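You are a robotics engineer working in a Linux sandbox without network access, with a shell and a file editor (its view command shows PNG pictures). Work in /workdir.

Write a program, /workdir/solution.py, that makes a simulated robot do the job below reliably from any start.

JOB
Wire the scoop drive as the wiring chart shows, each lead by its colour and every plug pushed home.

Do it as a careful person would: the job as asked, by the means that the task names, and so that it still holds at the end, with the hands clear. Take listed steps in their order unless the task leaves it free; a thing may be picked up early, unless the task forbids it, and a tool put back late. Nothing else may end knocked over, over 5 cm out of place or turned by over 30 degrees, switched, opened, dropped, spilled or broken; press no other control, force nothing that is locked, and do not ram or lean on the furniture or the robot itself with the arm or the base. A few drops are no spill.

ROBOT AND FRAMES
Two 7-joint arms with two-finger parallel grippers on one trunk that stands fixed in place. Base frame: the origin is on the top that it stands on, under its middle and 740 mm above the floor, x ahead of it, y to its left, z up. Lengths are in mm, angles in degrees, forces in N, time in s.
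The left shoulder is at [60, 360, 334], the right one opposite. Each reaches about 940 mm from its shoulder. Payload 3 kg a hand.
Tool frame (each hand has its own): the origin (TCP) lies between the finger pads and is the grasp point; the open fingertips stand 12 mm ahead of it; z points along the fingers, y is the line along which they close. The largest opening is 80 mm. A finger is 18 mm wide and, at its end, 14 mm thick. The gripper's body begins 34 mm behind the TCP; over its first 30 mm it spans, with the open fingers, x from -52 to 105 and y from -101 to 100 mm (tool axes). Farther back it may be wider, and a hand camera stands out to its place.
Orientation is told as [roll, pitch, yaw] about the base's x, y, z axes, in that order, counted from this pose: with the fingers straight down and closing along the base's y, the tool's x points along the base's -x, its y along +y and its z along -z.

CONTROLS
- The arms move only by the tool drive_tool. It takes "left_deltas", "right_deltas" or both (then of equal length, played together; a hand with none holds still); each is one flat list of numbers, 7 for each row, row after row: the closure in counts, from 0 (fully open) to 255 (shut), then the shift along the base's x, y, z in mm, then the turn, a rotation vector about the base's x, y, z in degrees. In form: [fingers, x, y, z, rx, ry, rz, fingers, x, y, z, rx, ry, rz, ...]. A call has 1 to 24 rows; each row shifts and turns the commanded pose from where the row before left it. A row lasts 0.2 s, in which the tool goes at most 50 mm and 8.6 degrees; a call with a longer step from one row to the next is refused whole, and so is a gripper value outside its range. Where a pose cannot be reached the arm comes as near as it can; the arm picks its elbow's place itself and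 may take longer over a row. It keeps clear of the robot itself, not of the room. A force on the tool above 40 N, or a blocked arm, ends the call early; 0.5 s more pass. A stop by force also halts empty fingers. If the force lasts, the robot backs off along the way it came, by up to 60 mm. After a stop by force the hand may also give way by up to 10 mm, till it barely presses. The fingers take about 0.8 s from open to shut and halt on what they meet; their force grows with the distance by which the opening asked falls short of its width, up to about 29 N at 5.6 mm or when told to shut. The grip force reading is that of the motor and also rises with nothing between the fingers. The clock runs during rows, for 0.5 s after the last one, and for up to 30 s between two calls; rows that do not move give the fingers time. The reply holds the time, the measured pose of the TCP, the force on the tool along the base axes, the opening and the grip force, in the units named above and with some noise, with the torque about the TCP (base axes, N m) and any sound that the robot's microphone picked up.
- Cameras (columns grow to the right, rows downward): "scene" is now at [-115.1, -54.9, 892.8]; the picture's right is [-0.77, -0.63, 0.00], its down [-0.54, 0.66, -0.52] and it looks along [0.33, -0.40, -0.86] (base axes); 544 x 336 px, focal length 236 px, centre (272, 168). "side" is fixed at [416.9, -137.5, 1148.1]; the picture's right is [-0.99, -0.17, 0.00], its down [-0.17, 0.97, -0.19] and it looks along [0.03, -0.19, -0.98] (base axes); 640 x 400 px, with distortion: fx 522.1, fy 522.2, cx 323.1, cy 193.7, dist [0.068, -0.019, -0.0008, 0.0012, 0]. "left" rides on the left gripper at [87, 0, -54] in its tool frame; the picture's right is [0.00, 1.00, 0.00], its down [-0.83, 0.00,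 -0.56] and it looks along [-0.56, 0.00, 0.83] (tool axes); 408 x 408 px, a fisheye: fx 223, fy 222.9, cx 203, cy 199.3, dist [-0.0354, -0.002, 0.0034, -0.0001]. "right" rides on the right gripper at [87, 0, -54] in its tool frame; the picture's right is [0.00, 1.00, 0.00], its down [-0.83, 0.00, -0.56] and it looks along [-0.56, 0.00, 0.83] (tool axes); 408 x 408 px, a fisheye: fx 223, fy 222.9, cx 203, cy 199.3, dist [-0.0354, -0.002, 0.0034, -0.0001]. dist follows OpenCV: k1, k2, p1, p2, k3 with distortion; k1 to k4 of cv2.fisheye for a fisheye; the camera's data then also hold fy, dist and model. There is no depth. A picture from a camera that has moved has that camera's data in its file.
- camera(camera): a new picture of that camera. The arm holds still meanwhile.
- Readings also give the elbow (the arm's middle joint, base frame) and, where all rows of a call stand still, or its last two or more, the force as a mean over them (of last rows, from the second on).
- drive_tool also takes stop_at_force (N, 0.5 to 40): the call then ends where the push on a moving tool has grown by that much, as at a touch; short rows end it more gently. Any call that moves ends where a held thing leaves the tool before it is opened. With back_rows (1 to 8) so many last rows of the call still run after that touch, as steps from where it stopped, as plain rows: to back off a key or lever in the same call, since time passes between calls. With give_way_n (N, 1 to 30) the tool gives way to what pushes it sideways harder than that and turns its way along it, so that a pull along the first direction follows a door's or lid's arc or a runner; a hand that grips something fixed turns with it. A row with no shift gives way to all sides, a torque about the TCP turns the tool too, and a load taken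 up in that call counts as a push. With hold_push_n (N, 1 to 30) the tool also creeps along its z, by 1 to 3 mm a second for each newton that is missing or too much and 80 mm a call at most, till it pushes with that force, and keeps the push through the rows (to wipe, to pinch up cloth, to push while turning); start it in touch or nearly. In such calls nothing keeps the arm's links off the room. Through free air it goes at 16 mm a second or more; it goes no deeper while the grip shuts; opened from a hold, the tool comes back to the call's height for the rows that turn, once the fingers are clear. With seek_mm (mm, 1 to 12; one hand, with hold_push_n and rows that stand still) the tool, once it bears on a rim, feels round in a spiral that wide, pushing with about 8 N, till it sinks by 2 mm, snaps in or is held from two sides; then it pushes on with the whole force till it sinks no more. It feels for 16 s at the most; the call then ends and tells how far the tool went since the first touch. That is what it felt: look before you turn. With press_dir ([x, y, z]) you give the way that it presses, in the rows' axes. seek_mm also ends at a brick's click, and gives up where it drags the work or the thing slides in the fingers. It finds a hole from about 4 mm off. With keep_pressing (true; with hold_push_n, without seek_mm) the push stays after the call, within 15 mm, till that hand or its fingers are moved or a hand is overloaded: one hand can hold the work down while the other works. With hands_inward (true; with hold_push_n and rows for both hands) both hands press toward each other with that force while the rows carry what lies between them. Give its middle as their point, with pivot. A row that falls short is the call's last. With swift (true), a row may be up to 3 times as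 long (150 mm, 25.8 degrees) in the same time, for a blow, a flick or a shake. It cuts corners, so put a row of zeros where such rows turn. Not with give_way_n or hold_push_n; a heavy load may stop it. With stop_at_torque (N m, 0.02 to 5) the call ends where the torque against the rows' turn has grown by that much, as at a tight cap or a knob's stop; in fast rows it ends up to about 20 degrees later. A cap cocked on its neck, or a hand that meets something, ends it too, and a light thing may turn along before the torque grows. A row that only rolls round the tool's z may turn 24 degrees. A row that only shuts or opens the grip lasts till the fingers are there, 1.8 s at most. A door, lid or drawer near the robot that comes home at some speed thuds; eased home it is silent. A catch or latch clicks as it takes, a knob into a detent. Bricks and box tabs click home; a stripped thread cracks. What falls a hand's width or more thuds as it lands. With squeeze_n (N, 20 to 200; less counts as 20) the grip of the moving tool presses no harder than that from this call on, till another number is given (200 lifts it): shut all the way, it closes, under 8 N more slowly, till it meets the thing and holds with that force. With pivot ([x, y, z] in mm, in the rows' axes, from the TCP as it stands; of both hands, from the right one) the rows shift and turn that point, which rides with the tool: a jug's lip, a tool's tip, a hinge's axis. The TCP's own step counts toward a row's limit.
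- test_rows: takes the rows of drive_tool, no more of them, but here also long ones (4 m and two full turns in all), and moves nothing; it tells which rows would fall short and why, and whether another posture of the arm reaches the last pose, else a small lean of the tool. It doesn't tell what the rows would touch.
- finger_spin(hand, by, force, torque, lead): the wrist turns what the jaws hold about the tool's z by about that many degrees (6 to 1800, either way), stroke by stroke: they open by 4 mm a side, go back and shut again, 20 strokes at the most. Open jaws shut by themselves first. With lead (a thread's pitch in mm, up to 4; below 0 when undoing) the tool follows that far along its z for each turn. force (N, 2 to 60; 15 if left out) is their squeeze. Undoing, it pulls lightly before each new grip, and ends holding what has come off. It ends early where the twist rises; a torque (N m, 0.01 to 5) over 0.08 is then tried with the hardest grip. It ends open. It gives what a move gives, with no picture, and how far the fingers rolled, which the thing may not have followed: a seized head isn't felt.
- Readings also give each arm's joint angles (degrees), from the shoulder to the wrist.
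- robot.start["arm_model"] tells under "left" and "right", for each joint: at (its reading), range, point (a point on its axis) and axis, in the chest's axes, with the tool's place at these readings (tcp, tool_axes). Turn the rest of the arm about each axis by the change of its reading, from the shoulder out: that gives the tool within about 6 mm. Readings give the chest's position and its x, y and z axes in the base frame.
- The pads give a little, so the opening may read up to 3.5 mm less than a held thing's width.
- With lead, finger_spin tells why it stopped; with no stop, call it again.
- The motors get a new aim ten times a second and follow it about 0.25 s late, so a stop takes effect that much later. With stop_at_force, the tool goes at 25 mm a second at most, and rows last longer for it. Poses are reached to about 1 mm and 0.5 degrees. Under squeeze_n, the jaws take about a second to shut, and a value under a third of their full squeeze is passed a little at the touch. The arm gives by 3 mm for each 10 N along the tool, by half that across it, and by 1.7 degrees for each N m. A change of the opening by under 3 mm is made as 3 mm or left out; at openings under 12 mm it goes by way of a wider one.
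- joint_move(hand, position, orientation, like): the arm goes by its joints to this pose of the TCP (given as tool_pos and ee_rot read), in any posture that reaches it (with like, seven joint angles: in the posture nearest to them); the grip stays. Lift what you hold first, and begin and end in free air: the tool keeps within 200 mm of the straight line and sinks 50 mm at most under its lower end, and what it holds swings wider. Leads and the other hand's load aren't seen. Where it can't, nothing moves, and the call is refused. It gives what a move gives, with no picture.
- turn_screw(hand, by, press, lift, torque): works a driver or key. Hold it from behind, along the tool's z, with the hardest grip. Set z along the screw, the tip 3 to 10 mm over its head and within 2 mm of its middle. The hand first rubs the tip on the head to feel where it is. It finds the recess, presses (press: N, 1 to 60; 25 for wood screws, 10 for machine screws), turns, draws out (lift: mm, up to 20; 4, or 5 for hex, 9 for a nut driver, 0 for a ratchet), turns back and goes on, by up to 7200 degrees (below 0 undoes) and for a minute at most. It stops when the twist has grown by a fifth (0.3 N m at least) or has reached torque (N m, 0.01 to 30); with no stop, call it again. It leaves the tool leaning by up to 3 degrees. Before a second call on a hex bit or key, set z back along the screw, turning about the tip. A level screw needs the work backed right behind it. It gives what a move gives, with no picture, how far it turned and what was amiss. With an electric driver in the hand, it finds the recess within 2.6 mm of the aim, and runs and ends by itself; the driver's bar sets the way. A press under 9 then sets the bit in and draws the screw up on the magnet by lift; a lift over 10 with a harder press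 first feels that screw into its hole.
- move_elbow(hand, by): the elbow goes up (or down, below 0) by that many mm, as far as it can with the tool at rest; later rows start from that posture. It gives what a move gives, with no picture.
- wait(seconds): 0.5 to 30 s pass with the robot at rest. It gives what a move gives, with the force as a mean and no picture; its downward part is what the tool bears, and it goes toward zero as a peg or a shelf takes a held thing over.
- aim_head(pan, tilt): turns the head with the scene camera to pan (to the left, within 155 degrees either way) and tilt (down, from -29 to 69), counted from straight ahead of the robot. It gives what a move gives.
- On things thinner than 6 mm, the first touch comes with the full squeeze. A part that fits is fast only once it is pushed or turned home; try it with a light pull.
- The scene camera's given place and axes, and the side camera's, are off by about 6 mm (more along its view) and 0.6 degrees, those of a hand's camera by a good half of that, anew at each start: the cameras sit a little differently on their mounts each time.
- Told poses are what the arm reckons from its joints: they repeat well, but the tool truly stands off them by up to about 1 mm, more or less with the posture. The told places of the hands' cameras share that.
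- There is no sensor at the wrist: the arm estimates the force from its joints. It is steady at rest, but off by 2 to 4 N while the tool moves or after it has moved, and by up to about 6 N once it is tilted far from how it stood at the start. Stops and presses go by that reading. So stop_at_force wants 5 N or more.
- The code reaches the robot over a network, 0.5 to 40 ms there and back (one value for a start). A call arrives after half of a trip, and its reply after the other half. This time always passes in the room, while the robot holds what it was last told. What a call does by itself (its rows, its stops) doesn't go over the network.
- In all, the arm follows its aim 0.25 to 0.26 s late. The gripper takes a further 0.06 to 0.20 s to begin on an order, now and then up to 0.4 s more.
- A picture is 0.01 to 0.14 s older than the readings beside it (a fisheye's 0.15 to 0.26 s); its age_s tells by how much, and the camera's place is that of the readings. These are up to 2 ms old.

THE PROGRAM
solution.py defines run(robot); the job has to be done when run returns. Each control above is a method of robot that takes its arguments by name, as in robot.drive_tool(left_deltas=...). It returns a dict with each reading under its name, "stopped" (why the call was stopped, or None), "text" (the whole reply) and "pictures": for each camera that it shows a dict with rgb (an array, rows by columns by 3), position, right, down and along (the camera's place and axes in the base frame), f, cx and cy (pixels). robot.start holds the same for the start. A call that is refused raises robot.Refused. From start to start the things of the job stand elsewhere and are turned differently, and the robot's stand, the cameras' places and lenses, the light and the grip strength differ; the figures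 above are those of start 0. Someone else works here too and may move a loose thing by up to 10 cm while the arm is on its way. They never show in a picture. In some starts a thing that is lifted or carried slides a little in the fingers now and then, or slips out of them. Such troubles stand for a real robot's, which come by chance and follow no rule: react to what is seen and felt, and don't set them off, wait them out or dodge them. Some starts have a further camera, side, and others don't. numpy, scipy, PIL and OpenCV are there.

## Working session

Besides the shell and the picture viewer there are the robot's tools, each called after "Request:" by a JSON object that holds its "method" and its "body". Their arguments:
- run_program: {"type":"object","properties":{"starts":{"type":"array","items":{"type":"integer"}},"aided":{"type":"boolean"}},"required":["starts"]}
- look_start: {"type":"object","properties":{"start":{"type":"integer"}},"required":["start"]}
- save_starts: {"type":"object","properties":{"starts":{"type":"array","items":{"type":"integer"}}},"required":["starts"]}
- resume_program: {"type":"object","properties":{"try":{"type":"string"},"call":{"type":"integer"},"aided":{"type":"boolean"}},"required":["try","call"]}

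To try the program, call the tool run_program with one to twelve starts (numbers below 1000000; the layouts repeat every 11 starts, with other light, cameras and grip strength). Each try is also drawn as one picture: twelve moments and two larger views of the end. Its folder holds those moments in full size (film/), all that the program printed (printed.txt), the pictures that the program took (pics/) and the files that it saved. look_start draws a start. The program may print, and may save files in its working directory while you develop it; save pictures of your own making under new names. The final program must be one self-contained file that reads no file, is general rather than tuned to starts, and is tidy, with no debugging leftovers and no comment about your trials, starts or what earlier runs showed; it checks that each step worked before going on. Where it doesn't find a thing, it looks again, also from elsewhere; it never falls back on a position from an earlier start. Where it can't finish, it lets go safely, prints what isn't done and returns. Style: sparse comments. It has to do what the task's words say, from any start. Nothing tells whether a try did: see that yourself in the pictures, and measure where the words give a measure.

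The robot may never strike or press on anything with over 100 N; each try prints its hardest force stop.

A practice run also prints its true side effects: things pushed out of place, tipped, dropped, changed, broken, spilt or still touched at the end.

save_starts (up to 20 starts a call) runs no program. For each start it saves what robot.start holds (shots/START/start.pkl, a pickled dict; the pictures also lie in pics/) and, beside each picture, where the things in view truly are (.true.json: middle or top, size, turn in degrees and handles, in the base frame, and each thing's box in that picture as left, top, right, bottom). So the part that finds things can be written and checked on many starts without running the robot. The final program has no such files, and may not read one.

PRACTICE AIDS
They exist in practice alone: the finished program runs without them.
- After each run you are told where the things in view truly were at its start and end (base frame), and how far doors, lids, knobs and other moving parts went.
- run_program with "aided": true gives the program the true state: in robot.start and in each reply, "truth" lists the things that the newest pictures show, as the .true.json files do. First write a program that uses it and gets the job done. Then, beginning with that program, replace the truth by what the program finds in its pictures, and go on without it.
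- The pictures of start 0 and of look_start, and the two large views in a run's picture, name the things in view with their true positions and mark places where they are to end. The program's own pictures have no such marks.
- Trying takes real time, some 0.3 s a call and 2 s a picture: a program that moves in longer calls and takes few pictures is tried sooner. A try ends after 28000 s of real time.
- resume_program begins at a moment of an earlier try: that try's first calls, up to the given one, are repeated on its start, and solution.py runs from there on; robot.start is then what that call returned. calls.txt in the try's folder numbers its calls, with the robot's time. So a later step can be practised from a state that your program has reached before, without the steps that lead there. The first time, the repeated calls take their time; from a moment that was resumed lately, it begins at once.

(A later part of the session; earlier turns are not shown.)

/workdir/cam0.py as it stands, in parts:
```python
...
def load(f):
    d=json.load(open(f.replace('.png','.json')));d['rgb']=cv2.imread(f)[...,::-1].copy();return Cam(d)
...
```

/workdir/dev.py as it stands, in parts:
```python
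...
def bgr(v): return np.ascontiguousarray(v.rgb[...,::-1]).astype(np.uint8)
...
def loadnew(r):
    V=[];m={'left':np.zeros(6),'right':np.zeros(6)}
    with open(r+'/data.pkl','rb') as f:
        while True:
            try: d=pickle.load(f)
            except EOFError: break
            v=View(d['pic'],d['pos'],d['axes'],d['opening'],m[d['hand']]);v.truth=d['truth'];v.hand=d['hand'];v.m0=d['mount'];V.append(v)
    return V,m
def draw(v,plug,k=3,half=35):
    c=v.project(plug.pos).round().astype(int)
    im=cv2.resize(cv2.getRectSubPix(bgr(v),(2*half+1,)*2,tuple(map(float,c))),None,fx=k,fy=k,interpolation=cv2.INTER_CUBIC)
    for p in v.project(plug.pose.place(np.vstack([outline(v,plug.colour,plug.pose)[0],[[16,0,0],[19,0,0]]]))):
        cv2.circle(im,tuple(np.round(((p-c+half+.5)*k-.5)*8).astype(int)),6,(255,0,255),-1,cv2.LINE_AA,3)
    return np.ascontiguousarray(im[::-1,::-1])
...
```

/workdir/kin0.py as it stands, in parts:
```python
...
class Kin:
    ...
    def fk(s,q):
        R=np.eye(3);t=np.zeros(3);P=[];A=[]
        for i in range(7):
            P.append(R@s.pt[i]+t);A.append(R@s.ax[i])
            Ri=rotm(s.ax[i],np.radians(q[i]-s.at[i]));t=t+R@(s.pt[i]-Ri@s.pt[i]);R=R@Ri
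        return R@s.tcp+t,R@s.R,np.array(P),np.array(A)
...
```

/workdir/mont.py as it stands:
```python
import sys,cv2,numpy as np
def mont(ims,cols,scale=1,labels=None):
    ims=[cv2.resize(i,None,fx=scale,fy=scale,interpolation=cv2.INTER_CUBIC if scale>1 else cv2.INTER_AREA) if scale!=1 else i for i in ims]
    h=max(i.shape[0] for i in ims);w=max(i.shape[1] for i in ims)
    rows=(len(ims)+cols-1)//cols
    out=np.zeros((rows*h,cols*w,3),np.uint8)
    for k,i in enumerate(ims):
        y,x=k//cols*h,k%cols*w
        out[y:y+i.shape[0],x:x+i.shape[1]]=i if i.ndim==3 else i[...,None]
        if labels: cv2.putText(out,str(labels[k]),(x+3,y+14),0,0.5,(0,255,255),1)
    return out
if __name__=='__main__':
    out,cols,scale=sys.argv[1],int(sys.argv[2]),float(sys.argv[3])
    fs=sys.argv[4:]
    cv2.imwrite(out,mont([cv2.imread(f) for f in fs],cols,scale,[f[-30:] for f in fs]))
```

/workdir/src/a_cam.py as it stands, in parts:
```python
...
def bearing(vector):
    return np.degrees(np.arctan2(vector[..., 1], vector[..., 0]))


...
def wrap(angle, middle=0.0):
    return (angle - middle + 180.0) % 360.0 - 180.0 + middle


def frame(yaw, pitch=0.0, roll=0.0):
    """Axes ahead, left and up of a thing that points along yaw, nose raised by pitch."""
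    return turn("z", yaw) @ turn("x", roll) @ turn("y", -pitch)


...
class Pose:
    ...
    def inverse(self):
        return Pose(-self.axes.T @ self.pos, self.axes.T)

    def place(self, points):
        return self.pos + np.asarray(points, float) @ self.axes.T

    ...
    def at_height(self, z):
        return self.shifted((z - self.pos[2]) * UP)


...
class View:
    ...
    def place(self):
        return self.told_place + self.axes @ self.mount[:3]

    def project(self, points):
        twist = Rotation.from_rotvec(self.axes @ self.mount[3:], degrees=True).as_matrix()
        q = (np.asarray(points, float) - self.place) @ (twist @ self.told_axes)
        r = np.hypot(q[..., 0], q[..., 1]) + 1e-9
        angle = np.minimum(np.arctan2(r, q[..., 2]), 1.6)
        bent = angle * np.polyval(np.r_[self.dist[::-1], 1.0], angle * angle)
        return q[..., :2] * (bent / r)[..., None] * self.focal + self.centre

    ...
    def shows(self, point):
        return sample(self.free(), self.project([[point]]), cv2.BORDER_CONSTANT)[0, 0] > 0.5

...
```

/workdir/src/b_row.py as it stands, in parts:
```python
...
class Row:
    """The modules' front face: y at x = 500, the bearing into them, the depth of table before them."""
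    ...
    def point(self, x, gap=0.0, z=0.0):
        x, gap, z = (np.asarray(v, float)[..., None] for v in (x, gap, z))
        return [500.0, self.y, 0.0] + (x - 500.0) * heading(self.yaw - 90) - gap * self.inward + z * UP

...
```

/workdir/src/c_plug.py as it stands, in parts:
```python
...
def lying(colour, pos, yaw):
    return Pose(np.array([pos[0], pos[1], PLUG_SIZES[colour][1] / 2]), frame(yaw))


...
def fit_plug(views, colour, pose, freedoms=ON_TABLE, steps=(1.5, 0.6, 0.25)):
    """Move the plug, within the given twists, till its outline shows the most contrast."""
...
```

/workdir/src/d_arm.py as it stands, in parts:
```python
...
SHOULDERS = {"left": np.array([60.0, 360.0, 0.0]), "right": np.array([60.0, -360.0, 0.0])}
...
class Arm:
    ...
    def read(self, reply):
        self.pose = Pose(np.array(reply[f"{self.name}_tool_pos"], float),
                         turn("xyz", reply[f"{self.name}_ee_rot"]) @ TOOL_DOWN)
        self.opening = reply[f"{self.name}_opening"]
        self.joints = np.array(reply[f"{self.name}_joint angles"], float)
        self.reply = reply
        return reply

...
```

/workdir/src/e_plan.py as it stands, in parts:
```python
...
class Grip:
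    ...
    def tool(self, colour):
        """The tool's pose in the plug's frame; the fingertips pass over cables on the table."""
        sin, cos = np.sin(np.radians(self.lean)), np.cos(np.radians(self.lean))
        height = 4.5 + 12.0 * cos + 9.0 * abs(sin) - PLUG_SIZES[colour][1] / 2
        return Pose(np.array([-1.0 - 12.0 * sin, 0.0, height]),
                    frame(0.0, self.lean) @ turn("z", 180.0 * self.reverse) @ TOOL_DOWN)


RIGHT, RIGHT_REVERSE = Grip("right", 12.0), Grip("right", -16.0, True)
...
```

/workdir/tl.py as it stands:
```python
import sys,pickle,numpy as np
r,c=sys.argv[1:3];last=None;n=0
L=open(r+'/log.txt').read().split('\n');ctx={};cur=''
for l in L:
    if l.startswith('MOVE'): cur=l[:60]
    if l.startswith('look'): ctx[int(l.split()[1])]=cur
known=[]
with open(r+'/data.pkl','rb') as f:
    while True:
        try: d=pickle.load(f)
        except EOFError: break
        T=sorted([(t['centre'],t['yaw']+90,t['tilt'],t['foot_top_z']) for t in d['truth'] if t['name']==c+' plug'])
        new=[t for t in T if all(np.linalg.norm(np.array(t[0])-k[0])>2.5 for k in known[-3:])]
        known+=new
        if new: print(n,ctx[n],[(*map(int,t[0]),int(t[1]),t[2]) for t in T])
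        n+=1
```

```bash
cd /workdir && cat kin0.py | head -60; python - <<'E'
import pickle,numpy as np
d=pickle.load(open('shots/0/start.pkl','rb'))
for h in ('left','right'):
    m=d['arm_model'][h]
    print(h, m.keys() if isinstance(m,dict) else type(m))
    print(m)
E
```

```text
import numpy as np,pickle
from scipy.spatial.transform import Rotation as Rot
from scipy.optimize import least_squares
def rotm(a,t):
    K=np.array([[0,-a[2],a[1]],[a[2],0,-a[0]],[-a[1],a[0],0]]);return np.eye(3)+np.sin(t)*K+(1-np.cos(t))*K@K
class Kin:
    def __init__(s,st,h):
        m=st['arm_model'][h];c=np.array(st['chest position'])
        s.at=np.array(m['at']);s.rng=np.array(m['range']);s.pt=np.array(m['point'])+c;s.ax=np.array(m['axis']);s.ax/=np.linalg.norm(s.ax,axis=1)[:,None]
        s.tcp=np.array(m['tcp'])+c;s.R=Rot.from_matrix(np.array(m['tool_axes']).T).as_matrix()
    def fk(s,q):
        R=np.eye(3);t=np.zeros(3);P=[];A=[]
        for i in range(7):
            P.append(R@s.pt[i]+t);A.append(R@s.ax[i])
            Ri=rotm(s.ax[i],np.radians(q[i]-s.at[i]));t=t+R@(s.pt[i]-Ri@s.pt[i]);R=R@Ri
        return R@s.tcp+t,R@s.R,np.array(P),np.array(A)
    def ik(s,p,R,q0,margin=3):
        lo,hi=s.rng[:,0]+margin,s.rng[:,1]-margin
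        def f(q):
            a,B,_,_=s.fk(q);return np.r_[a-p,200*Rot.from_matrix(B@R.T).as_rotvec()]
        def J(q):
            a,B,P,A=s.fk(q);return np.r_[np.cross(A,a-P).T,200*A.T]*np.pi/180
        r=least_squares(f,np.clip(q0,lo+.01,hi-.01),J,bounds=(lo,hi),max_nfev=60)
        return r.x,np.linalg.norm(r.fun)
left dict_keys(['at', 'range', 'point', 'axis', 'slides', 'tcp', 'tool_axes'])
{'at': [36.84, 1.91, 4.6, 111.52, -0.09, 66.75, 41.5], 'range': [[-164.0, 164.0], [-99.0, 99.0], [-164.0, 164.0], [6.0, 174.0], [-164.0, 164.0], [-33.0, 179.0], [-209.0, 119.0]], 'point': [[60.0, 360.0, 0.0], [60.0, 360.0, 0.0], [68.4, 353.7, 315.9], [130.2, 299.1, 313.1], [418.9, 44.1, 236.1], [418.9, 44.1, 236.1], [484.5, -14.1, 128.9]], 'axis': [[0.0, 0.0, -1.0], [0.5996, 0.8003, 0.0], [-0.0267, 0.02, -0.9994], [0.6618, 0.7497, -0.0027], [-0.6872, 0.608, 0.3976], [0.6622, 0.7493, -0.0012], [0.0032, -0.0012, 1.0]], 'slides': [False, False, False, False, False, False, False], 'tcp': [484.1, -14.0, 28.9], 'tool_axes': [[-1.0, -0.0004, 0.0032], [-0.0004, 1.0, 0.0012], [-0.0032, 0.0012, -1.0]]}
right dict_keys(['at', 'range', 'point', 'axis', 'slides', 'tcp', 'tool_axes'])
{'at': [-25.2, -25.75, 1.6, 150.13, 0.84, 55.6, -24.27], 'range': [[-164.0, 164.0], [-99.0, 99.0], [-164.0, 164.0], [6.0, 174.0], [-164.0, 164.0], [-33.0, 179.0], [-209.0, 119.0]], 'point': [[60.0, -360.0, 0.0], [60.0, -360.0, 0.0], [-64.2, -301.5, 284.6], [3.9, -331.1, 320.5], [335.9, -479.2, 171.7], [335.9, -479.2, 171.7], [416.2, -515.3, 64.7]], 'axis': [[0.0, 0.0, 1.0], [0.4258, 0.9048, 0.0], [-0.3932, 0.185, 0.9007], [0.4029, 0.9152, -0.0121], [0.7526, -0.3388, -0.5647], [0.4105, 0.9119, -0.0001], [0.0002, -0.0002, -1.0]], 'slides': [False, False, False, False, False, False, False], 'tcp': [416.2, -515.3,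 -35.3], 'tool_axes': [[-1.0, -0.0006, -0.0002], [-0.0006, 1.0, -0.0002], [0.0002, -0.0002, -1.0]]}
```

```bash
cd /workdir && python - <<'E'
from dev import *
for r in ('runs/015_start1','runs/016_start1','runs/017_start1'):
    V,m=loadnew(r);print(r,len(V));last=None
    for i,v in enumerate(V):
        T=sorted([(int(t['centre'][0]),int(-150-t['centre'][1]),int(t['centre'][2]),int(wrap(t['yaw']+90))) for t in v.truth if t['name']=='blue plug'])
        if T and T!=last: print('  ',i,v.tcp.round(),T);last=T
E
python tl.py runs/018_start9 orange | cut -c1-200 | head -30; python tl.py runs/018_start9 red | cut -c1-200 | head -12
```

```text
runs/015_start1 27
   0 [ 600. -320.   70.] [(375, 248, 7, -175), (830, 208, 7, 5)]
   3 [ 826. -358.   75.] [(382, 247, 7, -176), (831, 208, 64, 5)]
   4 [ 888. -202.   45.] [(526, 239, 7, -171), (891, 47, 34, 90)]
   5 [ 887. -178.   45.] [(537, 238, 7, -170), (889, 24, 35, 89)]
   6 [ 888. -206.   45.] [(537, 238, 7, -170), (891, 51, 35, 90)]
   7 [ 800. -350.  110.] [(479, 236, 7, 112), (805, 198, 7, 51)]
   8 [ 802. -349.   73.] [(468, 243, 7, 124), (806, 199, 58, 52)]
   9 [ 888. -202.   47.] [(534, 254, 7, -170), (892, 48, 31, 91)]
   10 [ 886. -175.   52.] [(546, 252, 7, -168), (890, 24, 37, 90)]
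   11 [ 889. -206.   47.] [(546, 252, 7, -168), (893, 54, 31, 90)]
   12 [ 800. -350.  106.] [(472, 260, 8, 122), (807, 203, 7, 54)]
   13 [ 802. -356.   71.] [(462, 268, 8, 137), (808, 205, 56, 55)]
   14 [ 889. -202.   44.] [(547, 286, 7, -163), (893, 48, 29, 91)]
   15 [ 889. -177.   43.] [(563, 281, 7, -161), (894, 25, 27, 90)]
   16 [ 889. -202.   43.] [(563, 281, 7, -161), (894, 50, 27, 90)]
   17 [ 800. -350.  110.] [(477, 296, 16, 148), (808, 205, 9, 47)]
   18 [ 803. -354.   74.] [(473, 295, 15, 154), (808, 204, 62, 50)]
   19 [ 888. -202.   48.] [(547, 288, 7, -163), (892, 48, 36, 89)]
   20 [ 886. -176.   48.] [(560, 284, 7, -161), (890, 24, 36, 90)]
   21 [ 888. -206.   48.] [(560, 284, 7, -161), (892, 53, 36, 90)]
   22 [ 800. -350.  110.] [(480, 293, 16, 139), (807, 203, 8, 50)]
   23 [ 804. -355.   76.] [(476, 295, 15, 150), (807, 203, 65, 52)]
   24 [ 889. -201.   46.] [(857, 355, -189, -93), (892, 48, 36, 90)]
   25 [ 886. -177.   46.] [(884, 343, -168, -74), (889, 24, 36, 89)]
   26 [ 889. -207.   46.] [(883, 341, -197, -102), (892, 53, 36, 90)]
runs/016_start1 17
   0 [ 600. -320.   70.] [(375, 248, 7, -175), (830, 208, 7, 5)]
   3 [ 615. -173.   45.] [(375, 249, 7, 160), (615, 17, 35, 89)]
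   4 [ 615. -173.   45.] [(375, 249, 7, 160), (615, 17, 34, 89)]
   6 [ 614. -194.   40.] [(375, 249, 7, 160), (615, 17, 34, 90)]
   7 [ 613. -224.   40.] [(375, 249, 7, 160), (615, 47, 34, 89)]
   8 [ 891. -223.   39.] [(525, 229, 7, -174), (892, 46, 34, 89)]
   9 [ 890. -199.   39.] [(541, 227, 7, -172), (891, 22, 33, 93)]
   10 [ 890. -222.   40.] [(541, 227, 7, -172), (891, 45, 33, 93)]
   11 [ 892. -202.   40.] [(545, 227, 7, -175), (894, 25, 33, 90)]
   12 [ 891. -222.   40.] [(545, 227, 7, -175), (892, 46, 33, 90)]
   13 [ 883. -200.   41.] [(546, 227, 7, -177), (887, 23, 34, 83)]
   14 [ 890. -222.   40.] [(546, 227, 7, -177), (893, 46, 32, 86)]
   15 [ 890. -202.   39.] [(548, 228, 7, -179), (891, 25, 31, 91)]
   16 [ 889. -237.  109.] [(548, 228, 7, -179), (920, 31, 7, 63)]
runs/017_start1 2
   0 [ 890. -191.   40.] [(542, 227, 7, -173), (891, 12, 34, 93)]
   1 [ 888. -216.  108.] [(542, 227, 7, -173), (891, 12, 34, 91)]
0  [(122, -215, 7, 172, 90), (432, -260, 7, -8, 90)]
37 MOVE relocate orange (433,111,-8) right s415 via (705,252,-1 [(410, -303, 9, 160, 80), (706, -402, 7, -18, 89)]
42 MOVE insert orange (409,152,159) right s318 via (375,120,158 [(319, -195, 36, 90, 81), (514, -405, 7, -22, 89)]
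43 MOVE insert orange (409,152,159) right s318 via (375,120,158 [(317, -195, 39, 89, 78), (499, -401, 7, -23, 90)]
44 MOVE insert orange (409,152,159) right s318 via (375,120,158 [(442, -358, 7, 13, 88), (469, -491, -212, 14, 1)]
45 MOVE insert orange (409,152,159) right s318 via (375,120,158 [(442, -358, 7, 12, 88), (462, -489, -212, 13, 3)]
46 MOVE insert orange (442,209,102) right s318 via (840,120,90) [(442, -358, 7, 12, 88), (465, -488, -212, 14, 2)]
47 MOVE insert orange (442,209,102) right s318 via (840,120,90) [(317, -195, 34, 17, 89), (382, -485, -35, 12, 40)]
48 MOVE insert orange (442,209,102) right s318 via (840,120,90) [(318, -164, 35, 17, 87), (368, -473, -7, -10, 66)]
74 MOVE insert blue (791,219,3) right s841 via (870,120,15) v10 [(319, -165, 34, 113, 90), (478, -421, 7, -22, 90)]
78 MOVE insert orange (478,271,-50) right s415 via (478,271,-50 [(319, -165, 34, 115, 90), (415, -193, 33, -63, 90)]
79 MOVE insert orange (478,271,-50) right s415 via (478,271,-50 [(319, -165, 34, 116, 90), (415, -164, 35, 182, 88)]
149 MOVE rake red (344,171,8) right s252 via (344,205,0) v-330 [(253, -339, 7, 202, 90), (414, -167, 34, 10, 91)]
162 MOVE rake red (329,206,-4) right s252 via (329,160,0) v-412 [(249, -245, 7, 68, 90), (414, -167, 34, 13, 91)]
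170 MOVE rake red (337,160,17) right s252 via (337,130,0) v-411 [(259, -242, 7, 47, 88), (414, -167, 34, 13, 91)]
173 MOVE insert red (345,125,27) left s252 via (345,125,27) v28 [(220, -266, 7, 176, 90), (414, -167, 34, 14, 91)]
174 MOVE insert red (345,125,27) left s252 via (345,125,27) v28 [(220, -266, 7, 176, 90), (414, -167, 34, 14, 91)]
0  [(32, -212, 7, 166, 90), (336, -289, 7, -14, 90)]
14 MOVE relocate red (336,140,-13) rightR s252 via (690,204,348 [(386, -285, 7, 170, 90), (691, -354, 7, -13, 90)]
20 MOVE insert red (387,135,171) leftR s140 via (315,144,171) v [(140, -187, 34, 90, 90), (342, -361, 7, -3, 90)]
21 MOVE insert red (387,135,171) leftR s140 via (315,144,171) v [(140, -165, 35, 90, 87), (342, -363, 7, -14, 90)]
34 MOVE rake red (342,209,-14) right s252 via (342,175,0) v-60 [(140, -165, 35, 90, 88), (345, -323, 7, 4, 90)]
91 MOVE insert red (343,171,6) left s252 via (343,171,6) v-31 [(140, -165, 35, 90, 89), (345, -320, 7, 6, 90)]
93 MOVE rake red (345,170,7) right s252 via (345,205,0) v-70 [(140, -165, 35, 90, 89), (348, -358, 7, -18, 90)]
94 MOVE rake red (345,170,7) right s252 via (345,205,0) v-70 [(140, -165, 35, 90, 89), (348, -358, 7, -18, 90)]
95 MOVE rake red (347,209,-17) right s252 via (347,175,0) v-110 [(140, -165, 35, 90, 89), (348, -324, 7, 2, 90)]
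97 MOVE rake red (348,175,3) right s252 via (348,205,0) v-90 [(140, -165, 35, 90, 89), (345, -363, 7, -19, 90)]
99 MOVE rake red (345,214,-19) right s252 via (345,190,0) v-129 [(140, -165, 35, 90, 89), (344, -340, 7, -2, 90)]
100 MOVE rake red (345,214,-19) right s252 via (345,190,0) v-129 [(140, -165, 35, 90, 89), (344, -340, 7, -2, 90)]
```

```bash
cd /workdir && python - <<'E'
from dev import *
from kin0 import Kin
st=pickle.load(open('shots/0/start.pkl','rb'));K=Kin(st,'right')
row=Row(-150.,90.,298.)
from scipy.optimize import least_squares
def plain(p):
    az=bearing(p.pos-SHOULDERS['right']);q0=np.array([az,20,0,150,0,30,az-wrap(bearing(p.axes[:,1])-90,az+45)])
    def f(q):
        a,B,_,_=K.fk(q);return np.r_[a-p.pos,200*Rotation.from_matrix(B@p.axes.T).as_rotvec(),q[2]*.5]
    return least_squares(f,q0).x.round()
for x,g,y in ((396,179,-40),(397,204,-30),(364,218,-9),(400,190,0),(420,190,0),(450,190,0),(344,172,169),(300,170,180),(318,16,90),(318,90,90),(302,90,90)):
    pl=lying('red',row.point(x,g),y);print(x,g,y,plain(pl@RIGHT.tool('red')),plain((pl@RIGHT.tool('red')).at_height(110)),plain(pl@RIGHT_REVERSE.tool('red')))
E
grep -n -A6 "MOVE insert orange (396" runs/018_start5/log.txt | cut -c1-260 | head -12;  grep -n -B4 "SETBACK something" runs/018_start5/log.txt | cut -c1-330 | head -12
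```

```text
396 179 -40 [ 22.  23.  -0. 164.  41. -16.  21.] [ -1.  -5.   0. 169. -48.  10.  86.] [   5.   17.    0.  155.   32.   22. -166.]
397 204 -30 [ 12.  22.  -0. 167.  25. -20.  18.] [ -7.  -5.  -0. 170. -50.   6.  72.] [   1.   18.    0.  155.   21.   23. -170.]
364 218 -9 [  1.  23.  -0. 173.   5. -28.   6.] [-13.  -9.   0. 178. -41.  -1.  37.] [  -1.   15.   -0.  160.    6.   21. -178.]
400 190 0 [  5.  22.  -0. 168.   2. -22.   2.] [ -1.  -5.  -0. 174. -18.  -1.  16.] [   3.   18.    0.  153.    2.   25. -179.]
420 190 0 [  4.  23.  -0. 165.   3. -20.   2.] [ -0.  -2.  -0. 170. -13.  -0.  13.] [   3.   20.   -0.  150.    2.   27. -179.]
450 190 0 [  4.  23.   0. 160.   3. -16.   1.] [  1.   1.  -0. 165.  -9.   2.  10.] [   3.   22.    0.  144.    2.   29. -179.]
344 172 169 [  10.   14.   -0.  165.   19.   13. -178.] [   7.   -9.   -0.  168.    7.   33. -168.] [ 16.  26.  -0. 176.  12. -37.  16.]
300 170 180 [  13.   12.    0.  171.   18.    9. -185.] [   9.  -16.    0.  176.    3.   33. -174.] [ 14.  31.   0. 181.   5. -48.  10.]
318 16 90 [ 18.  22.   0. 165. -47. -16. -26.] [ 42.  -8.  -0. 171.  47.  12. -94.] [ 36.  16.  -0. 157. -40.  20. 165.]
318 90 90 [  2.  21.   0. 170. -47. -16. -41.] [  29.  -14.   -0.  177.   44.   15. -104.] [ 22.  14.   0. 163. -59.  17. 170.]
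302 90 90 [  5.  21.   0. 173. -40. -19. -47.] [  31.  -16.   -0.  179.   45.   15. -103.] [ 22.  13.  -0. 164. -61.  17. 173.]
257:MOVE insert orange (396,179,-40) right s416 via (871,228,-14) v-3
258-right 21 {} [ 391.9 -326.   111. ] [0.3, -12.0, -40.2] 31.1 [-0.5, -0.7, -0.1] [-36.  -9.  42. 172. -23.   6.  69.] None t=374 
259-look 40
260-CLOSE [ 0.2 -1.8  0. ] 1 0.70 true [-0.2  0.2  0.5] yaw 0 tilt 90 [0.0, 13.0]
261-right 2 {} [ 393.8 -329.2   40.2] [0.0, -12.1, -39.4] 21.1 [-0.2, -0.6, -1.0] [-90. -37. 124. 157.  98.  18. -18.] None t=377 
262-right 1 {'stop_at_force': 12} [ 393.6 -329.2   26.4] [-0.3, -12.2, -39.4] 21.1 [-0.2, 0.1, -0.8] [-92. -41. 127. 156. 102.  20. -20.] stopped in row 1 (right hand): the force on the tool changed by as much as was asked; the commanded pose now lies on the r
263-SETBACK something is in the fingers' way [ 393.6 -329.2   26.4] 21.1 [-92. -41. 127. 156. 102.  20. -20.]
259-look 40
260-CLOSE [ 0.2 -1.8  0. ] 1 0.70 true [-0.2  0.2  0.5] yaw 0 tilt 90 [0.0, 13.0]
261-right 2 {} [ 393.8 -329.2   40.2] [0.0, -12.1, -39.4] 21.1 [-0.2, -0.6, -1.0] [-90. -37. 124. 157.  98.  18. -18.] None t=377 
262-right 1 {'stop_at_force': 12} [ 393.6 -329.2   26.4] [-0.3, -12.2, -39.4] 21.1 [-0.2, 0.1, -0.8] [-92. -41. 127. 156. 102.  20. -20.] stopped in row 1 (right hand): the force on the tool changed by as much as was asked; the commanded pose now lies on the row's line, as far along as the tool got t=378 stopped in row 1 (right 
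263:SETBACK something is in the fingers' way [ 393.6 -329.2   26.4] 21.1 [-92. -41. 127. 156. 102.  20. -20.]
--
278-look 43
279-CLOSE [-0.1 -1.5  0. ] 1 0.70 true [0.8 0.4 0.5] yaw 0 tilt 90 [0.0, 13.0]
280-right 2 {} [ 393.5 -328.4   40.5] [0.1, -12.1, -39.8] 21.1 [0.0, -0.4, 0.3] [-128.  -20.  133.  168.  -28.  -11.   77.] None t=402 
281-right 1 {'stop_at_force': 12} [ 391.7 -328.7   23. ] [0.0, -12.0, -39.2] 21.1 [-0.1, 0.0, -0.3] [-131.  -25.  138.  166.  -29.  -15.   78.] stopped in row 1 (right hand): the force on the tool changed by as much as was asked; the commanded pose now lies on the row's line, as far along as the tool got t=404 stopped in row 1 (
282:SETBACK something is in the fingers' way [ 391.7 -328.7   23. ] 21.1 [-131.  -25.  138.  166.  -29.  -15.   78.]
```

```bash
cd /workdir && cat > hv.py <<'E'
from dev import *
import sys,re
def holds(r):
    V,m=loadnew(r);L=open(r+'/log.txt').read().split('\n');out=[];cur=None;n=None
    for l in L:
        if l.startswith('MOVE'): cur=l.split()
        if l.startswith('look'): n=int(l.split()[1])
        if l.startswith('HOLD'):
            v=V[n];v.mount=v.m0;out.append((v,cur[2],cur[4],l,n))
    return out
if __name__=='__main__':
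    ims=[];lab=[]
    for r in ('runs/018_start9','runs/018_start5','runs/018_start0'):
        for v,c,g,l,n in holds(r):
            if c in('red','orange') or len(ims) in (2,3,4):
                p=v.project(v.tcp+v.axes@[0,0,8]).round().astype(int)
                ims.append(cv2.resize(cv2.getRectSubPix(bgr(v),(110,130),(float(p[0]),float(p[1])+5)),None,fx=2.4,fy=2.4,interpolation=cv2.INTER_CUBIC)[::-1,::-1]);lab.append(r[-1]+' %d '%n+g+re.search(r'tilt \d+',l)[0])
    cv2.imwrite('v/hv.png',mont(ims[:15],5,1,lab))
E
python hv.py
```

```text
(no output)
```

View /workdir/v/hv.png

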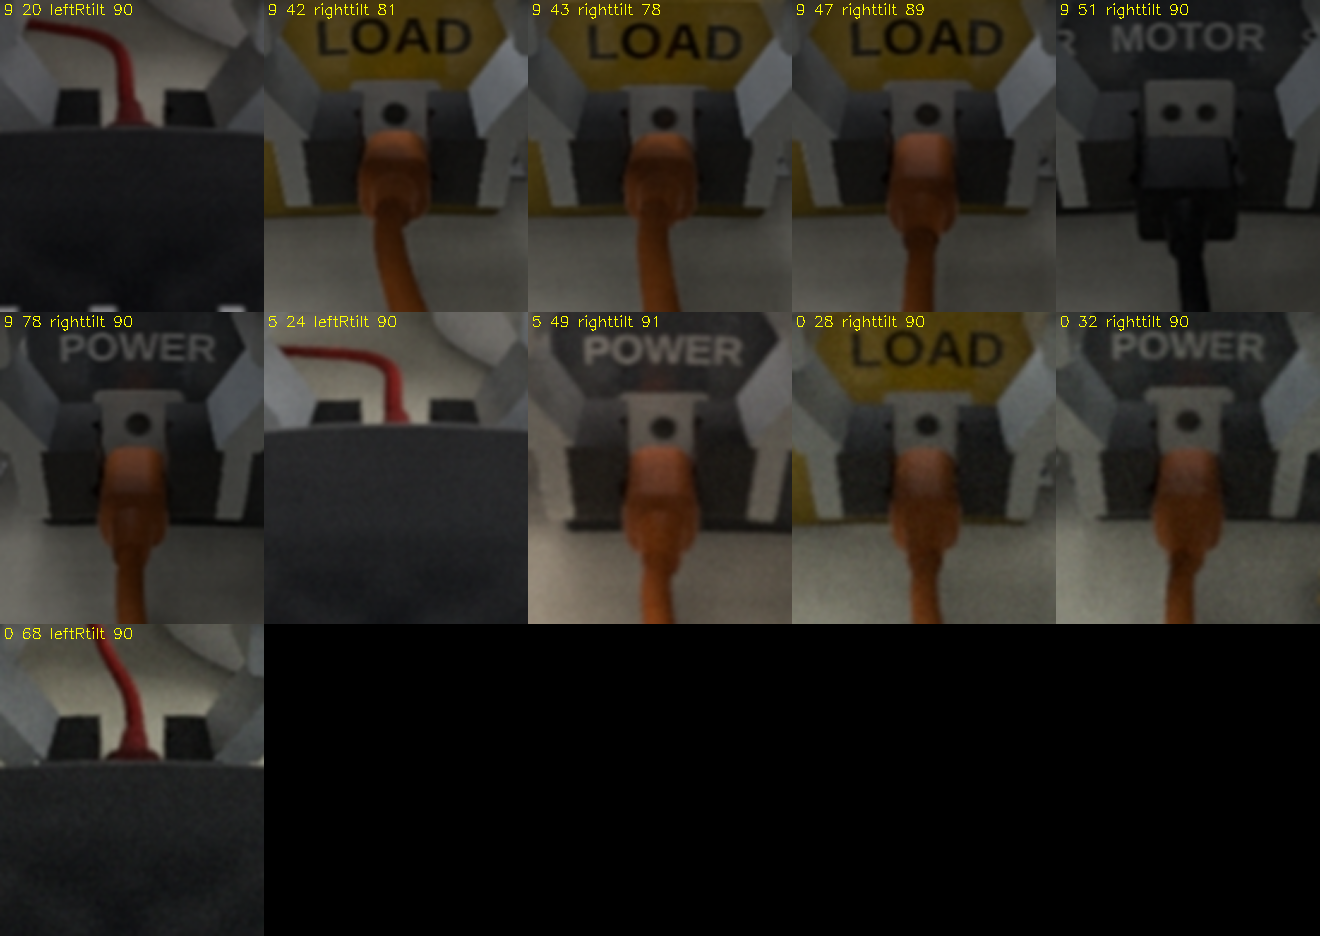

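```bash
cd /workdir && grep -A3 -E "^SEEK orange 318" runs/018_start9/log.txt | grep SEEK | cut -c1-330; cat > fc.py <<'E'
from dev import *
import sys,re
ALONG=np.array([[1,0,0,0,0,0.],[0,.3,0,0,0,0]])
ims=[]
for r in sys.argv[1:]:
    V,m=loadnew(r);L=open(r+'/log.txt').read()
    s=re.search(r'y=np.float64\((.*?)\), yaw=np.float64\((.*?)\)',L);row=Row(float(s[1]),float(s[2]),298.)
    xs=np.array(re.search(r'\[\[(.*?)\]',L)[1].split(),float)
    W=V[-4:]
    for v in W: v.mount=v.m0
    for k,c in enumerate('red red orange orange black green blue black green blue'.split()):
        pose=Pose(row.point(xs[k],13,34),frame(row.yaw))
        ws=sorted([v for v in W if v.shows(pose.pos)],key=lambda v:np.linalg.norm(v.place-pose.pos))[:2]
        f=fit_plug(ws,c,pose,ALONG,(1.5,.4))
        print(r[-1],k,c,pose.inverse().place(f.pos),'%.2f'%f.score,end=' | ')
        ims.append(draw(ws[0],f,2,32))
    print()
cv2.imwrite('v/fc.png',mont(ims,10))
E
python fc.py runs/018_start5 runs/018_start9
```

```text
SEEK orange 318.0 [-0.1 -7.1  3.1] False t=393 the right tool went since the first touch: [-0.3, 0.8, 2.6] | stopped in row 10 (right hand): it sank and bears again, or is held from two sides
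SEEK orange 318.0 [-0.3 -4.5  3.6] False t=404 the right tool went since the first touch: [-0.4, 4.0, 3.6] | stopped in row 10 (right hand): it sank and bears again, or is held from two sides
SEEK orange 318.0 [ 0.  -1.9  1.5] True t=445 the right tool went since the first touch: [0.1, 7.6, 0.8] | heard: snap | stopped in row 10 (right hand): it sank and bears again, or is held f
5 0 red [0.8  2.28 0.  ] 0.59 | 5 1 red [-2.3   0.78  0.  ] -0.01 | 5 2 orange [-7.6   2.28  0.  ] 0.06 | 5 3 orange [-2.3   2.28  0.  ] 0.50 | 5 4 black [0.   0.36 0.  ] 0.33 | 5 5 green [0.4  0.57 0.  ] 0.36 | 5 6 blue [ 0.4  -0.69  0.  ] 0.44 | 5 7 black [-0.4   0.24  0.  ] 0.64 | 5 8 green [ 0.4  -0.45  0.  ] 0.43 | 5 9 blue [ 0.4  -0.81  0.  ] 0.41 | 
9 0 red [-2.6   0.69  0.  ] 0.69 | 9 1 red [-3.4  -0.24  0.  ] -0.01 | 9 2 orange [-1.4   2.28  0.  ] 0.06 | 9 3 orange [-4.1   2.28  0.  ] 0.57 | 9 4 black [-2.2   0.03  0.  ] 0.41 | 9 5 green [-1.5   1.26  0.  ] 0.41 | 9 6 blue [-1.5   0.69  0.  ] 0.51 | 9 7 black [-1.5  -0.33  0.  ] 0.76 | 9 8 green [-1.1  0.   0. ] 0.56 | 9 9 blue [-1.1   1.14  0.  ] 0.51 | 
```

View /workdir/v/fc.png

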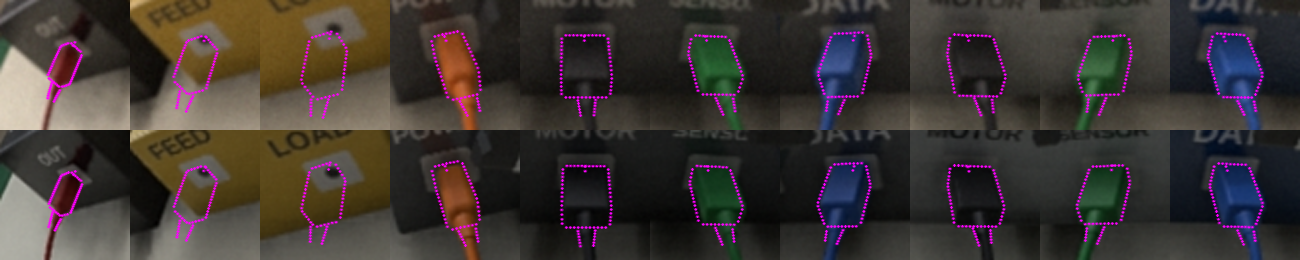

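```bash
cd /workdir && grep -ho "heard: [^|]*" runs/01*/log.txt | sort | uniq -c; awk '/^look 14[4-8]$/{f=1} /^look 150$/{f=0} f' runs/018_start9/log.txt | cut -c1-200 | head -40; cat runs/018_start9/printed.txt | tail -5
```

```text
      1 heard: pop
      2 heard: snap
     66 heard: snap 
look 144
   red [('rak', 339.0, -338)]
MOVE rake red (339,226,-23) right s252 via (339,205,0) v-338
right 7 {} [ 338.9 -407.3   43.8] [12.7, -10.0, 88.0] 0.0 [0.5, -0.8, 1.0] [   6.    8.  -14.  165.   26.   24. -123.] None t=1292 
right 1 {'stop_at_force': 12} [ 338.2 -407.5   17.3] [12.9, -9.5, 87.5] 0.0 [1.6, 0.3, -0.1] [   3.   14.   -9.  163.   34.   20. -128.] None t=1294 
right 3 {} [ 339.3 -373.5   18.6] [12.9, -9.4, 88.0] 0.0 [0.2, 0.7, 0.5] [   6.   14.   -5.  164.   36.   19. -124.] None t=1295 
right 1 {} [ 338.8 -380.2   37.7] [12.8, -9.9, 88.1] 0.0 [1.4, 0.1, -0.3] [   6.    9.   -9.  165.   30.   22. -122.] None t=1296 
right 2 {} [ 339.2 -380.5  110.3] [12.6, -9.9, 88.0] 0.0 [0.7, -1.3, -0.3] [   5.  -10.  -13.  168.   10.   35. -106.] None t=1296 
right 12 {} [ 740.2 -319.   240.6] [5.0, 9.6, 90.5] 0.0 [-0.1, -0.9, -0.1] [ 11.  32.  -7.  86.  -6.  68. -82.] None t=1299 
look 145
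right 9 {} [ 429.8 -319.4  240. ] [10.0, 10.0, 92.0] 0.0 [0.9, -0.7, 0.0] [ 17. -17.  -7. 150. -12.  59. -74.] None t=1302 
look 146
   red [('rak', 340.0, -350)]
MOVE rake red (340,205,-8) right s252 via (340,175,0) v-350
right 6 {} [ 340.1 -381.6   42.4] [12.9, -10.0, 87.6] 0.0 [0.4, 0.0, 0.4] [  21.    8.  -23.  165.   34.   24. -123.] None t=1304 
right 1 {'stop_at_force': 12} [ 340.8 -381.    18.6] [12.4, -9.7, 87.7] 0.0 [-0.2, -0.3, -0.3] [  18.   15.  -17.  162.   44.   21. -132.] None t=1306 
right 3 {} [ 340.4 -339.1   18.1] [12.4, -9.6, 88.2] 0.0 [1.4, -1.6, 0.0] [  21.   14.  -12.  163.   48.   20. -127.] None t=1307 
right 1 {} [ 339.7 -344.9   37.8] [12.9, -9.8, 87.7] 0.0 [2.4, -0.9, -1.0] [  22.    9.  -16.  165.   39.   22. -121.] None t=1308 
right 2 {} [ 340.2 -345.1  110.3] [12.7, -9.8, 87.6] 0.0 [0.0, -0.5, -0.9] [ 20. -11. -22. 169.  10.  34. -99.] None t=1308 
right 12 {} [ 739.9 -318.8  240. ] [5.3, 10.1, 91.1] 0.0 [1.3, -0.4, -0.2] [ 21.  33. -19.  86.   1.  68. -87.] None t=1311 
look 147
right 9 {} [ 429.6 -320.2  239.5] [10.0, 9.8, 91.5] 0.0 [1.4, 0.1, 0.2] [ 30. -18. -20. 149. -16.  60. -70.] None t=1314 
look 148
jump right [ 429.6 -320.2  239.5] [ 32. -18. -22. 149. -17.  60. -69.] None t=1315 
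   red [('rak', 344.0, -330)]
MOVE rake red (344,171,8) right s252 via (344,205,0) v-330
right 6 {} [ 344.3 -293.4   43.1] [12.0, -9.9, 87.8] 0.0 [1.5, -1.2, -0.3] [  49.   10.  -32.  163.   50.   24. -120.] None t=1317 
right 1 {'stop_at_force': 12} [ 344.3 -292.2   18.2] [12.0, -9.9, 87.8] 0.0 [-0.2, 1.0, 1.9] [  46.   17.  -26.  160.   61.   24. -129.] None t=1319 
right 4 {} [ 342.5 -338.9   18.1] [12.1, -9.6, 88.4] 0.0 [1.4, 1.2, -0.9] [  43.   18.  -31.  161.   58.   25. -135.] None t=1320 heard: pop
right 1 {} [ 344.3 -334.    37.4] [12.0, -9.9, 87.8] 0.0 [2.1, 0.1, -0.8] [  46.   12.  -35.  163.   50.   25. -127.] None t=1321 
right 2 {} [ 344.1 -334.1  109.9] [11.9, -9.9, 87.8] 0.0 [1.1, 1.1, -0.6] [ 43. -14. -46. 169.   0.  32. -91.] None t=1322 
right 12 {} [ 739.9 -318.9  239.4] [5.0, 10.1, 90.6] 0.0 [1.2, -0.1, -1.2] [ 36.  38. -39.  86.  14.  69. -94.] None t=1325 
look 149
jump right [ 740.  -319.5  239.5] [  5.  32.   1.  86. -11.  69. -80.] None t=1327 
right 9 {} [ 429.7 -319.1  239.6] [9.6, 9.8, 91.6] 0.0 [1.4, -0.8, 0.3] [  6. -17.   3. 150.  -9.  58. -76.] None t=1329 
Not done: plugs still out: red
```

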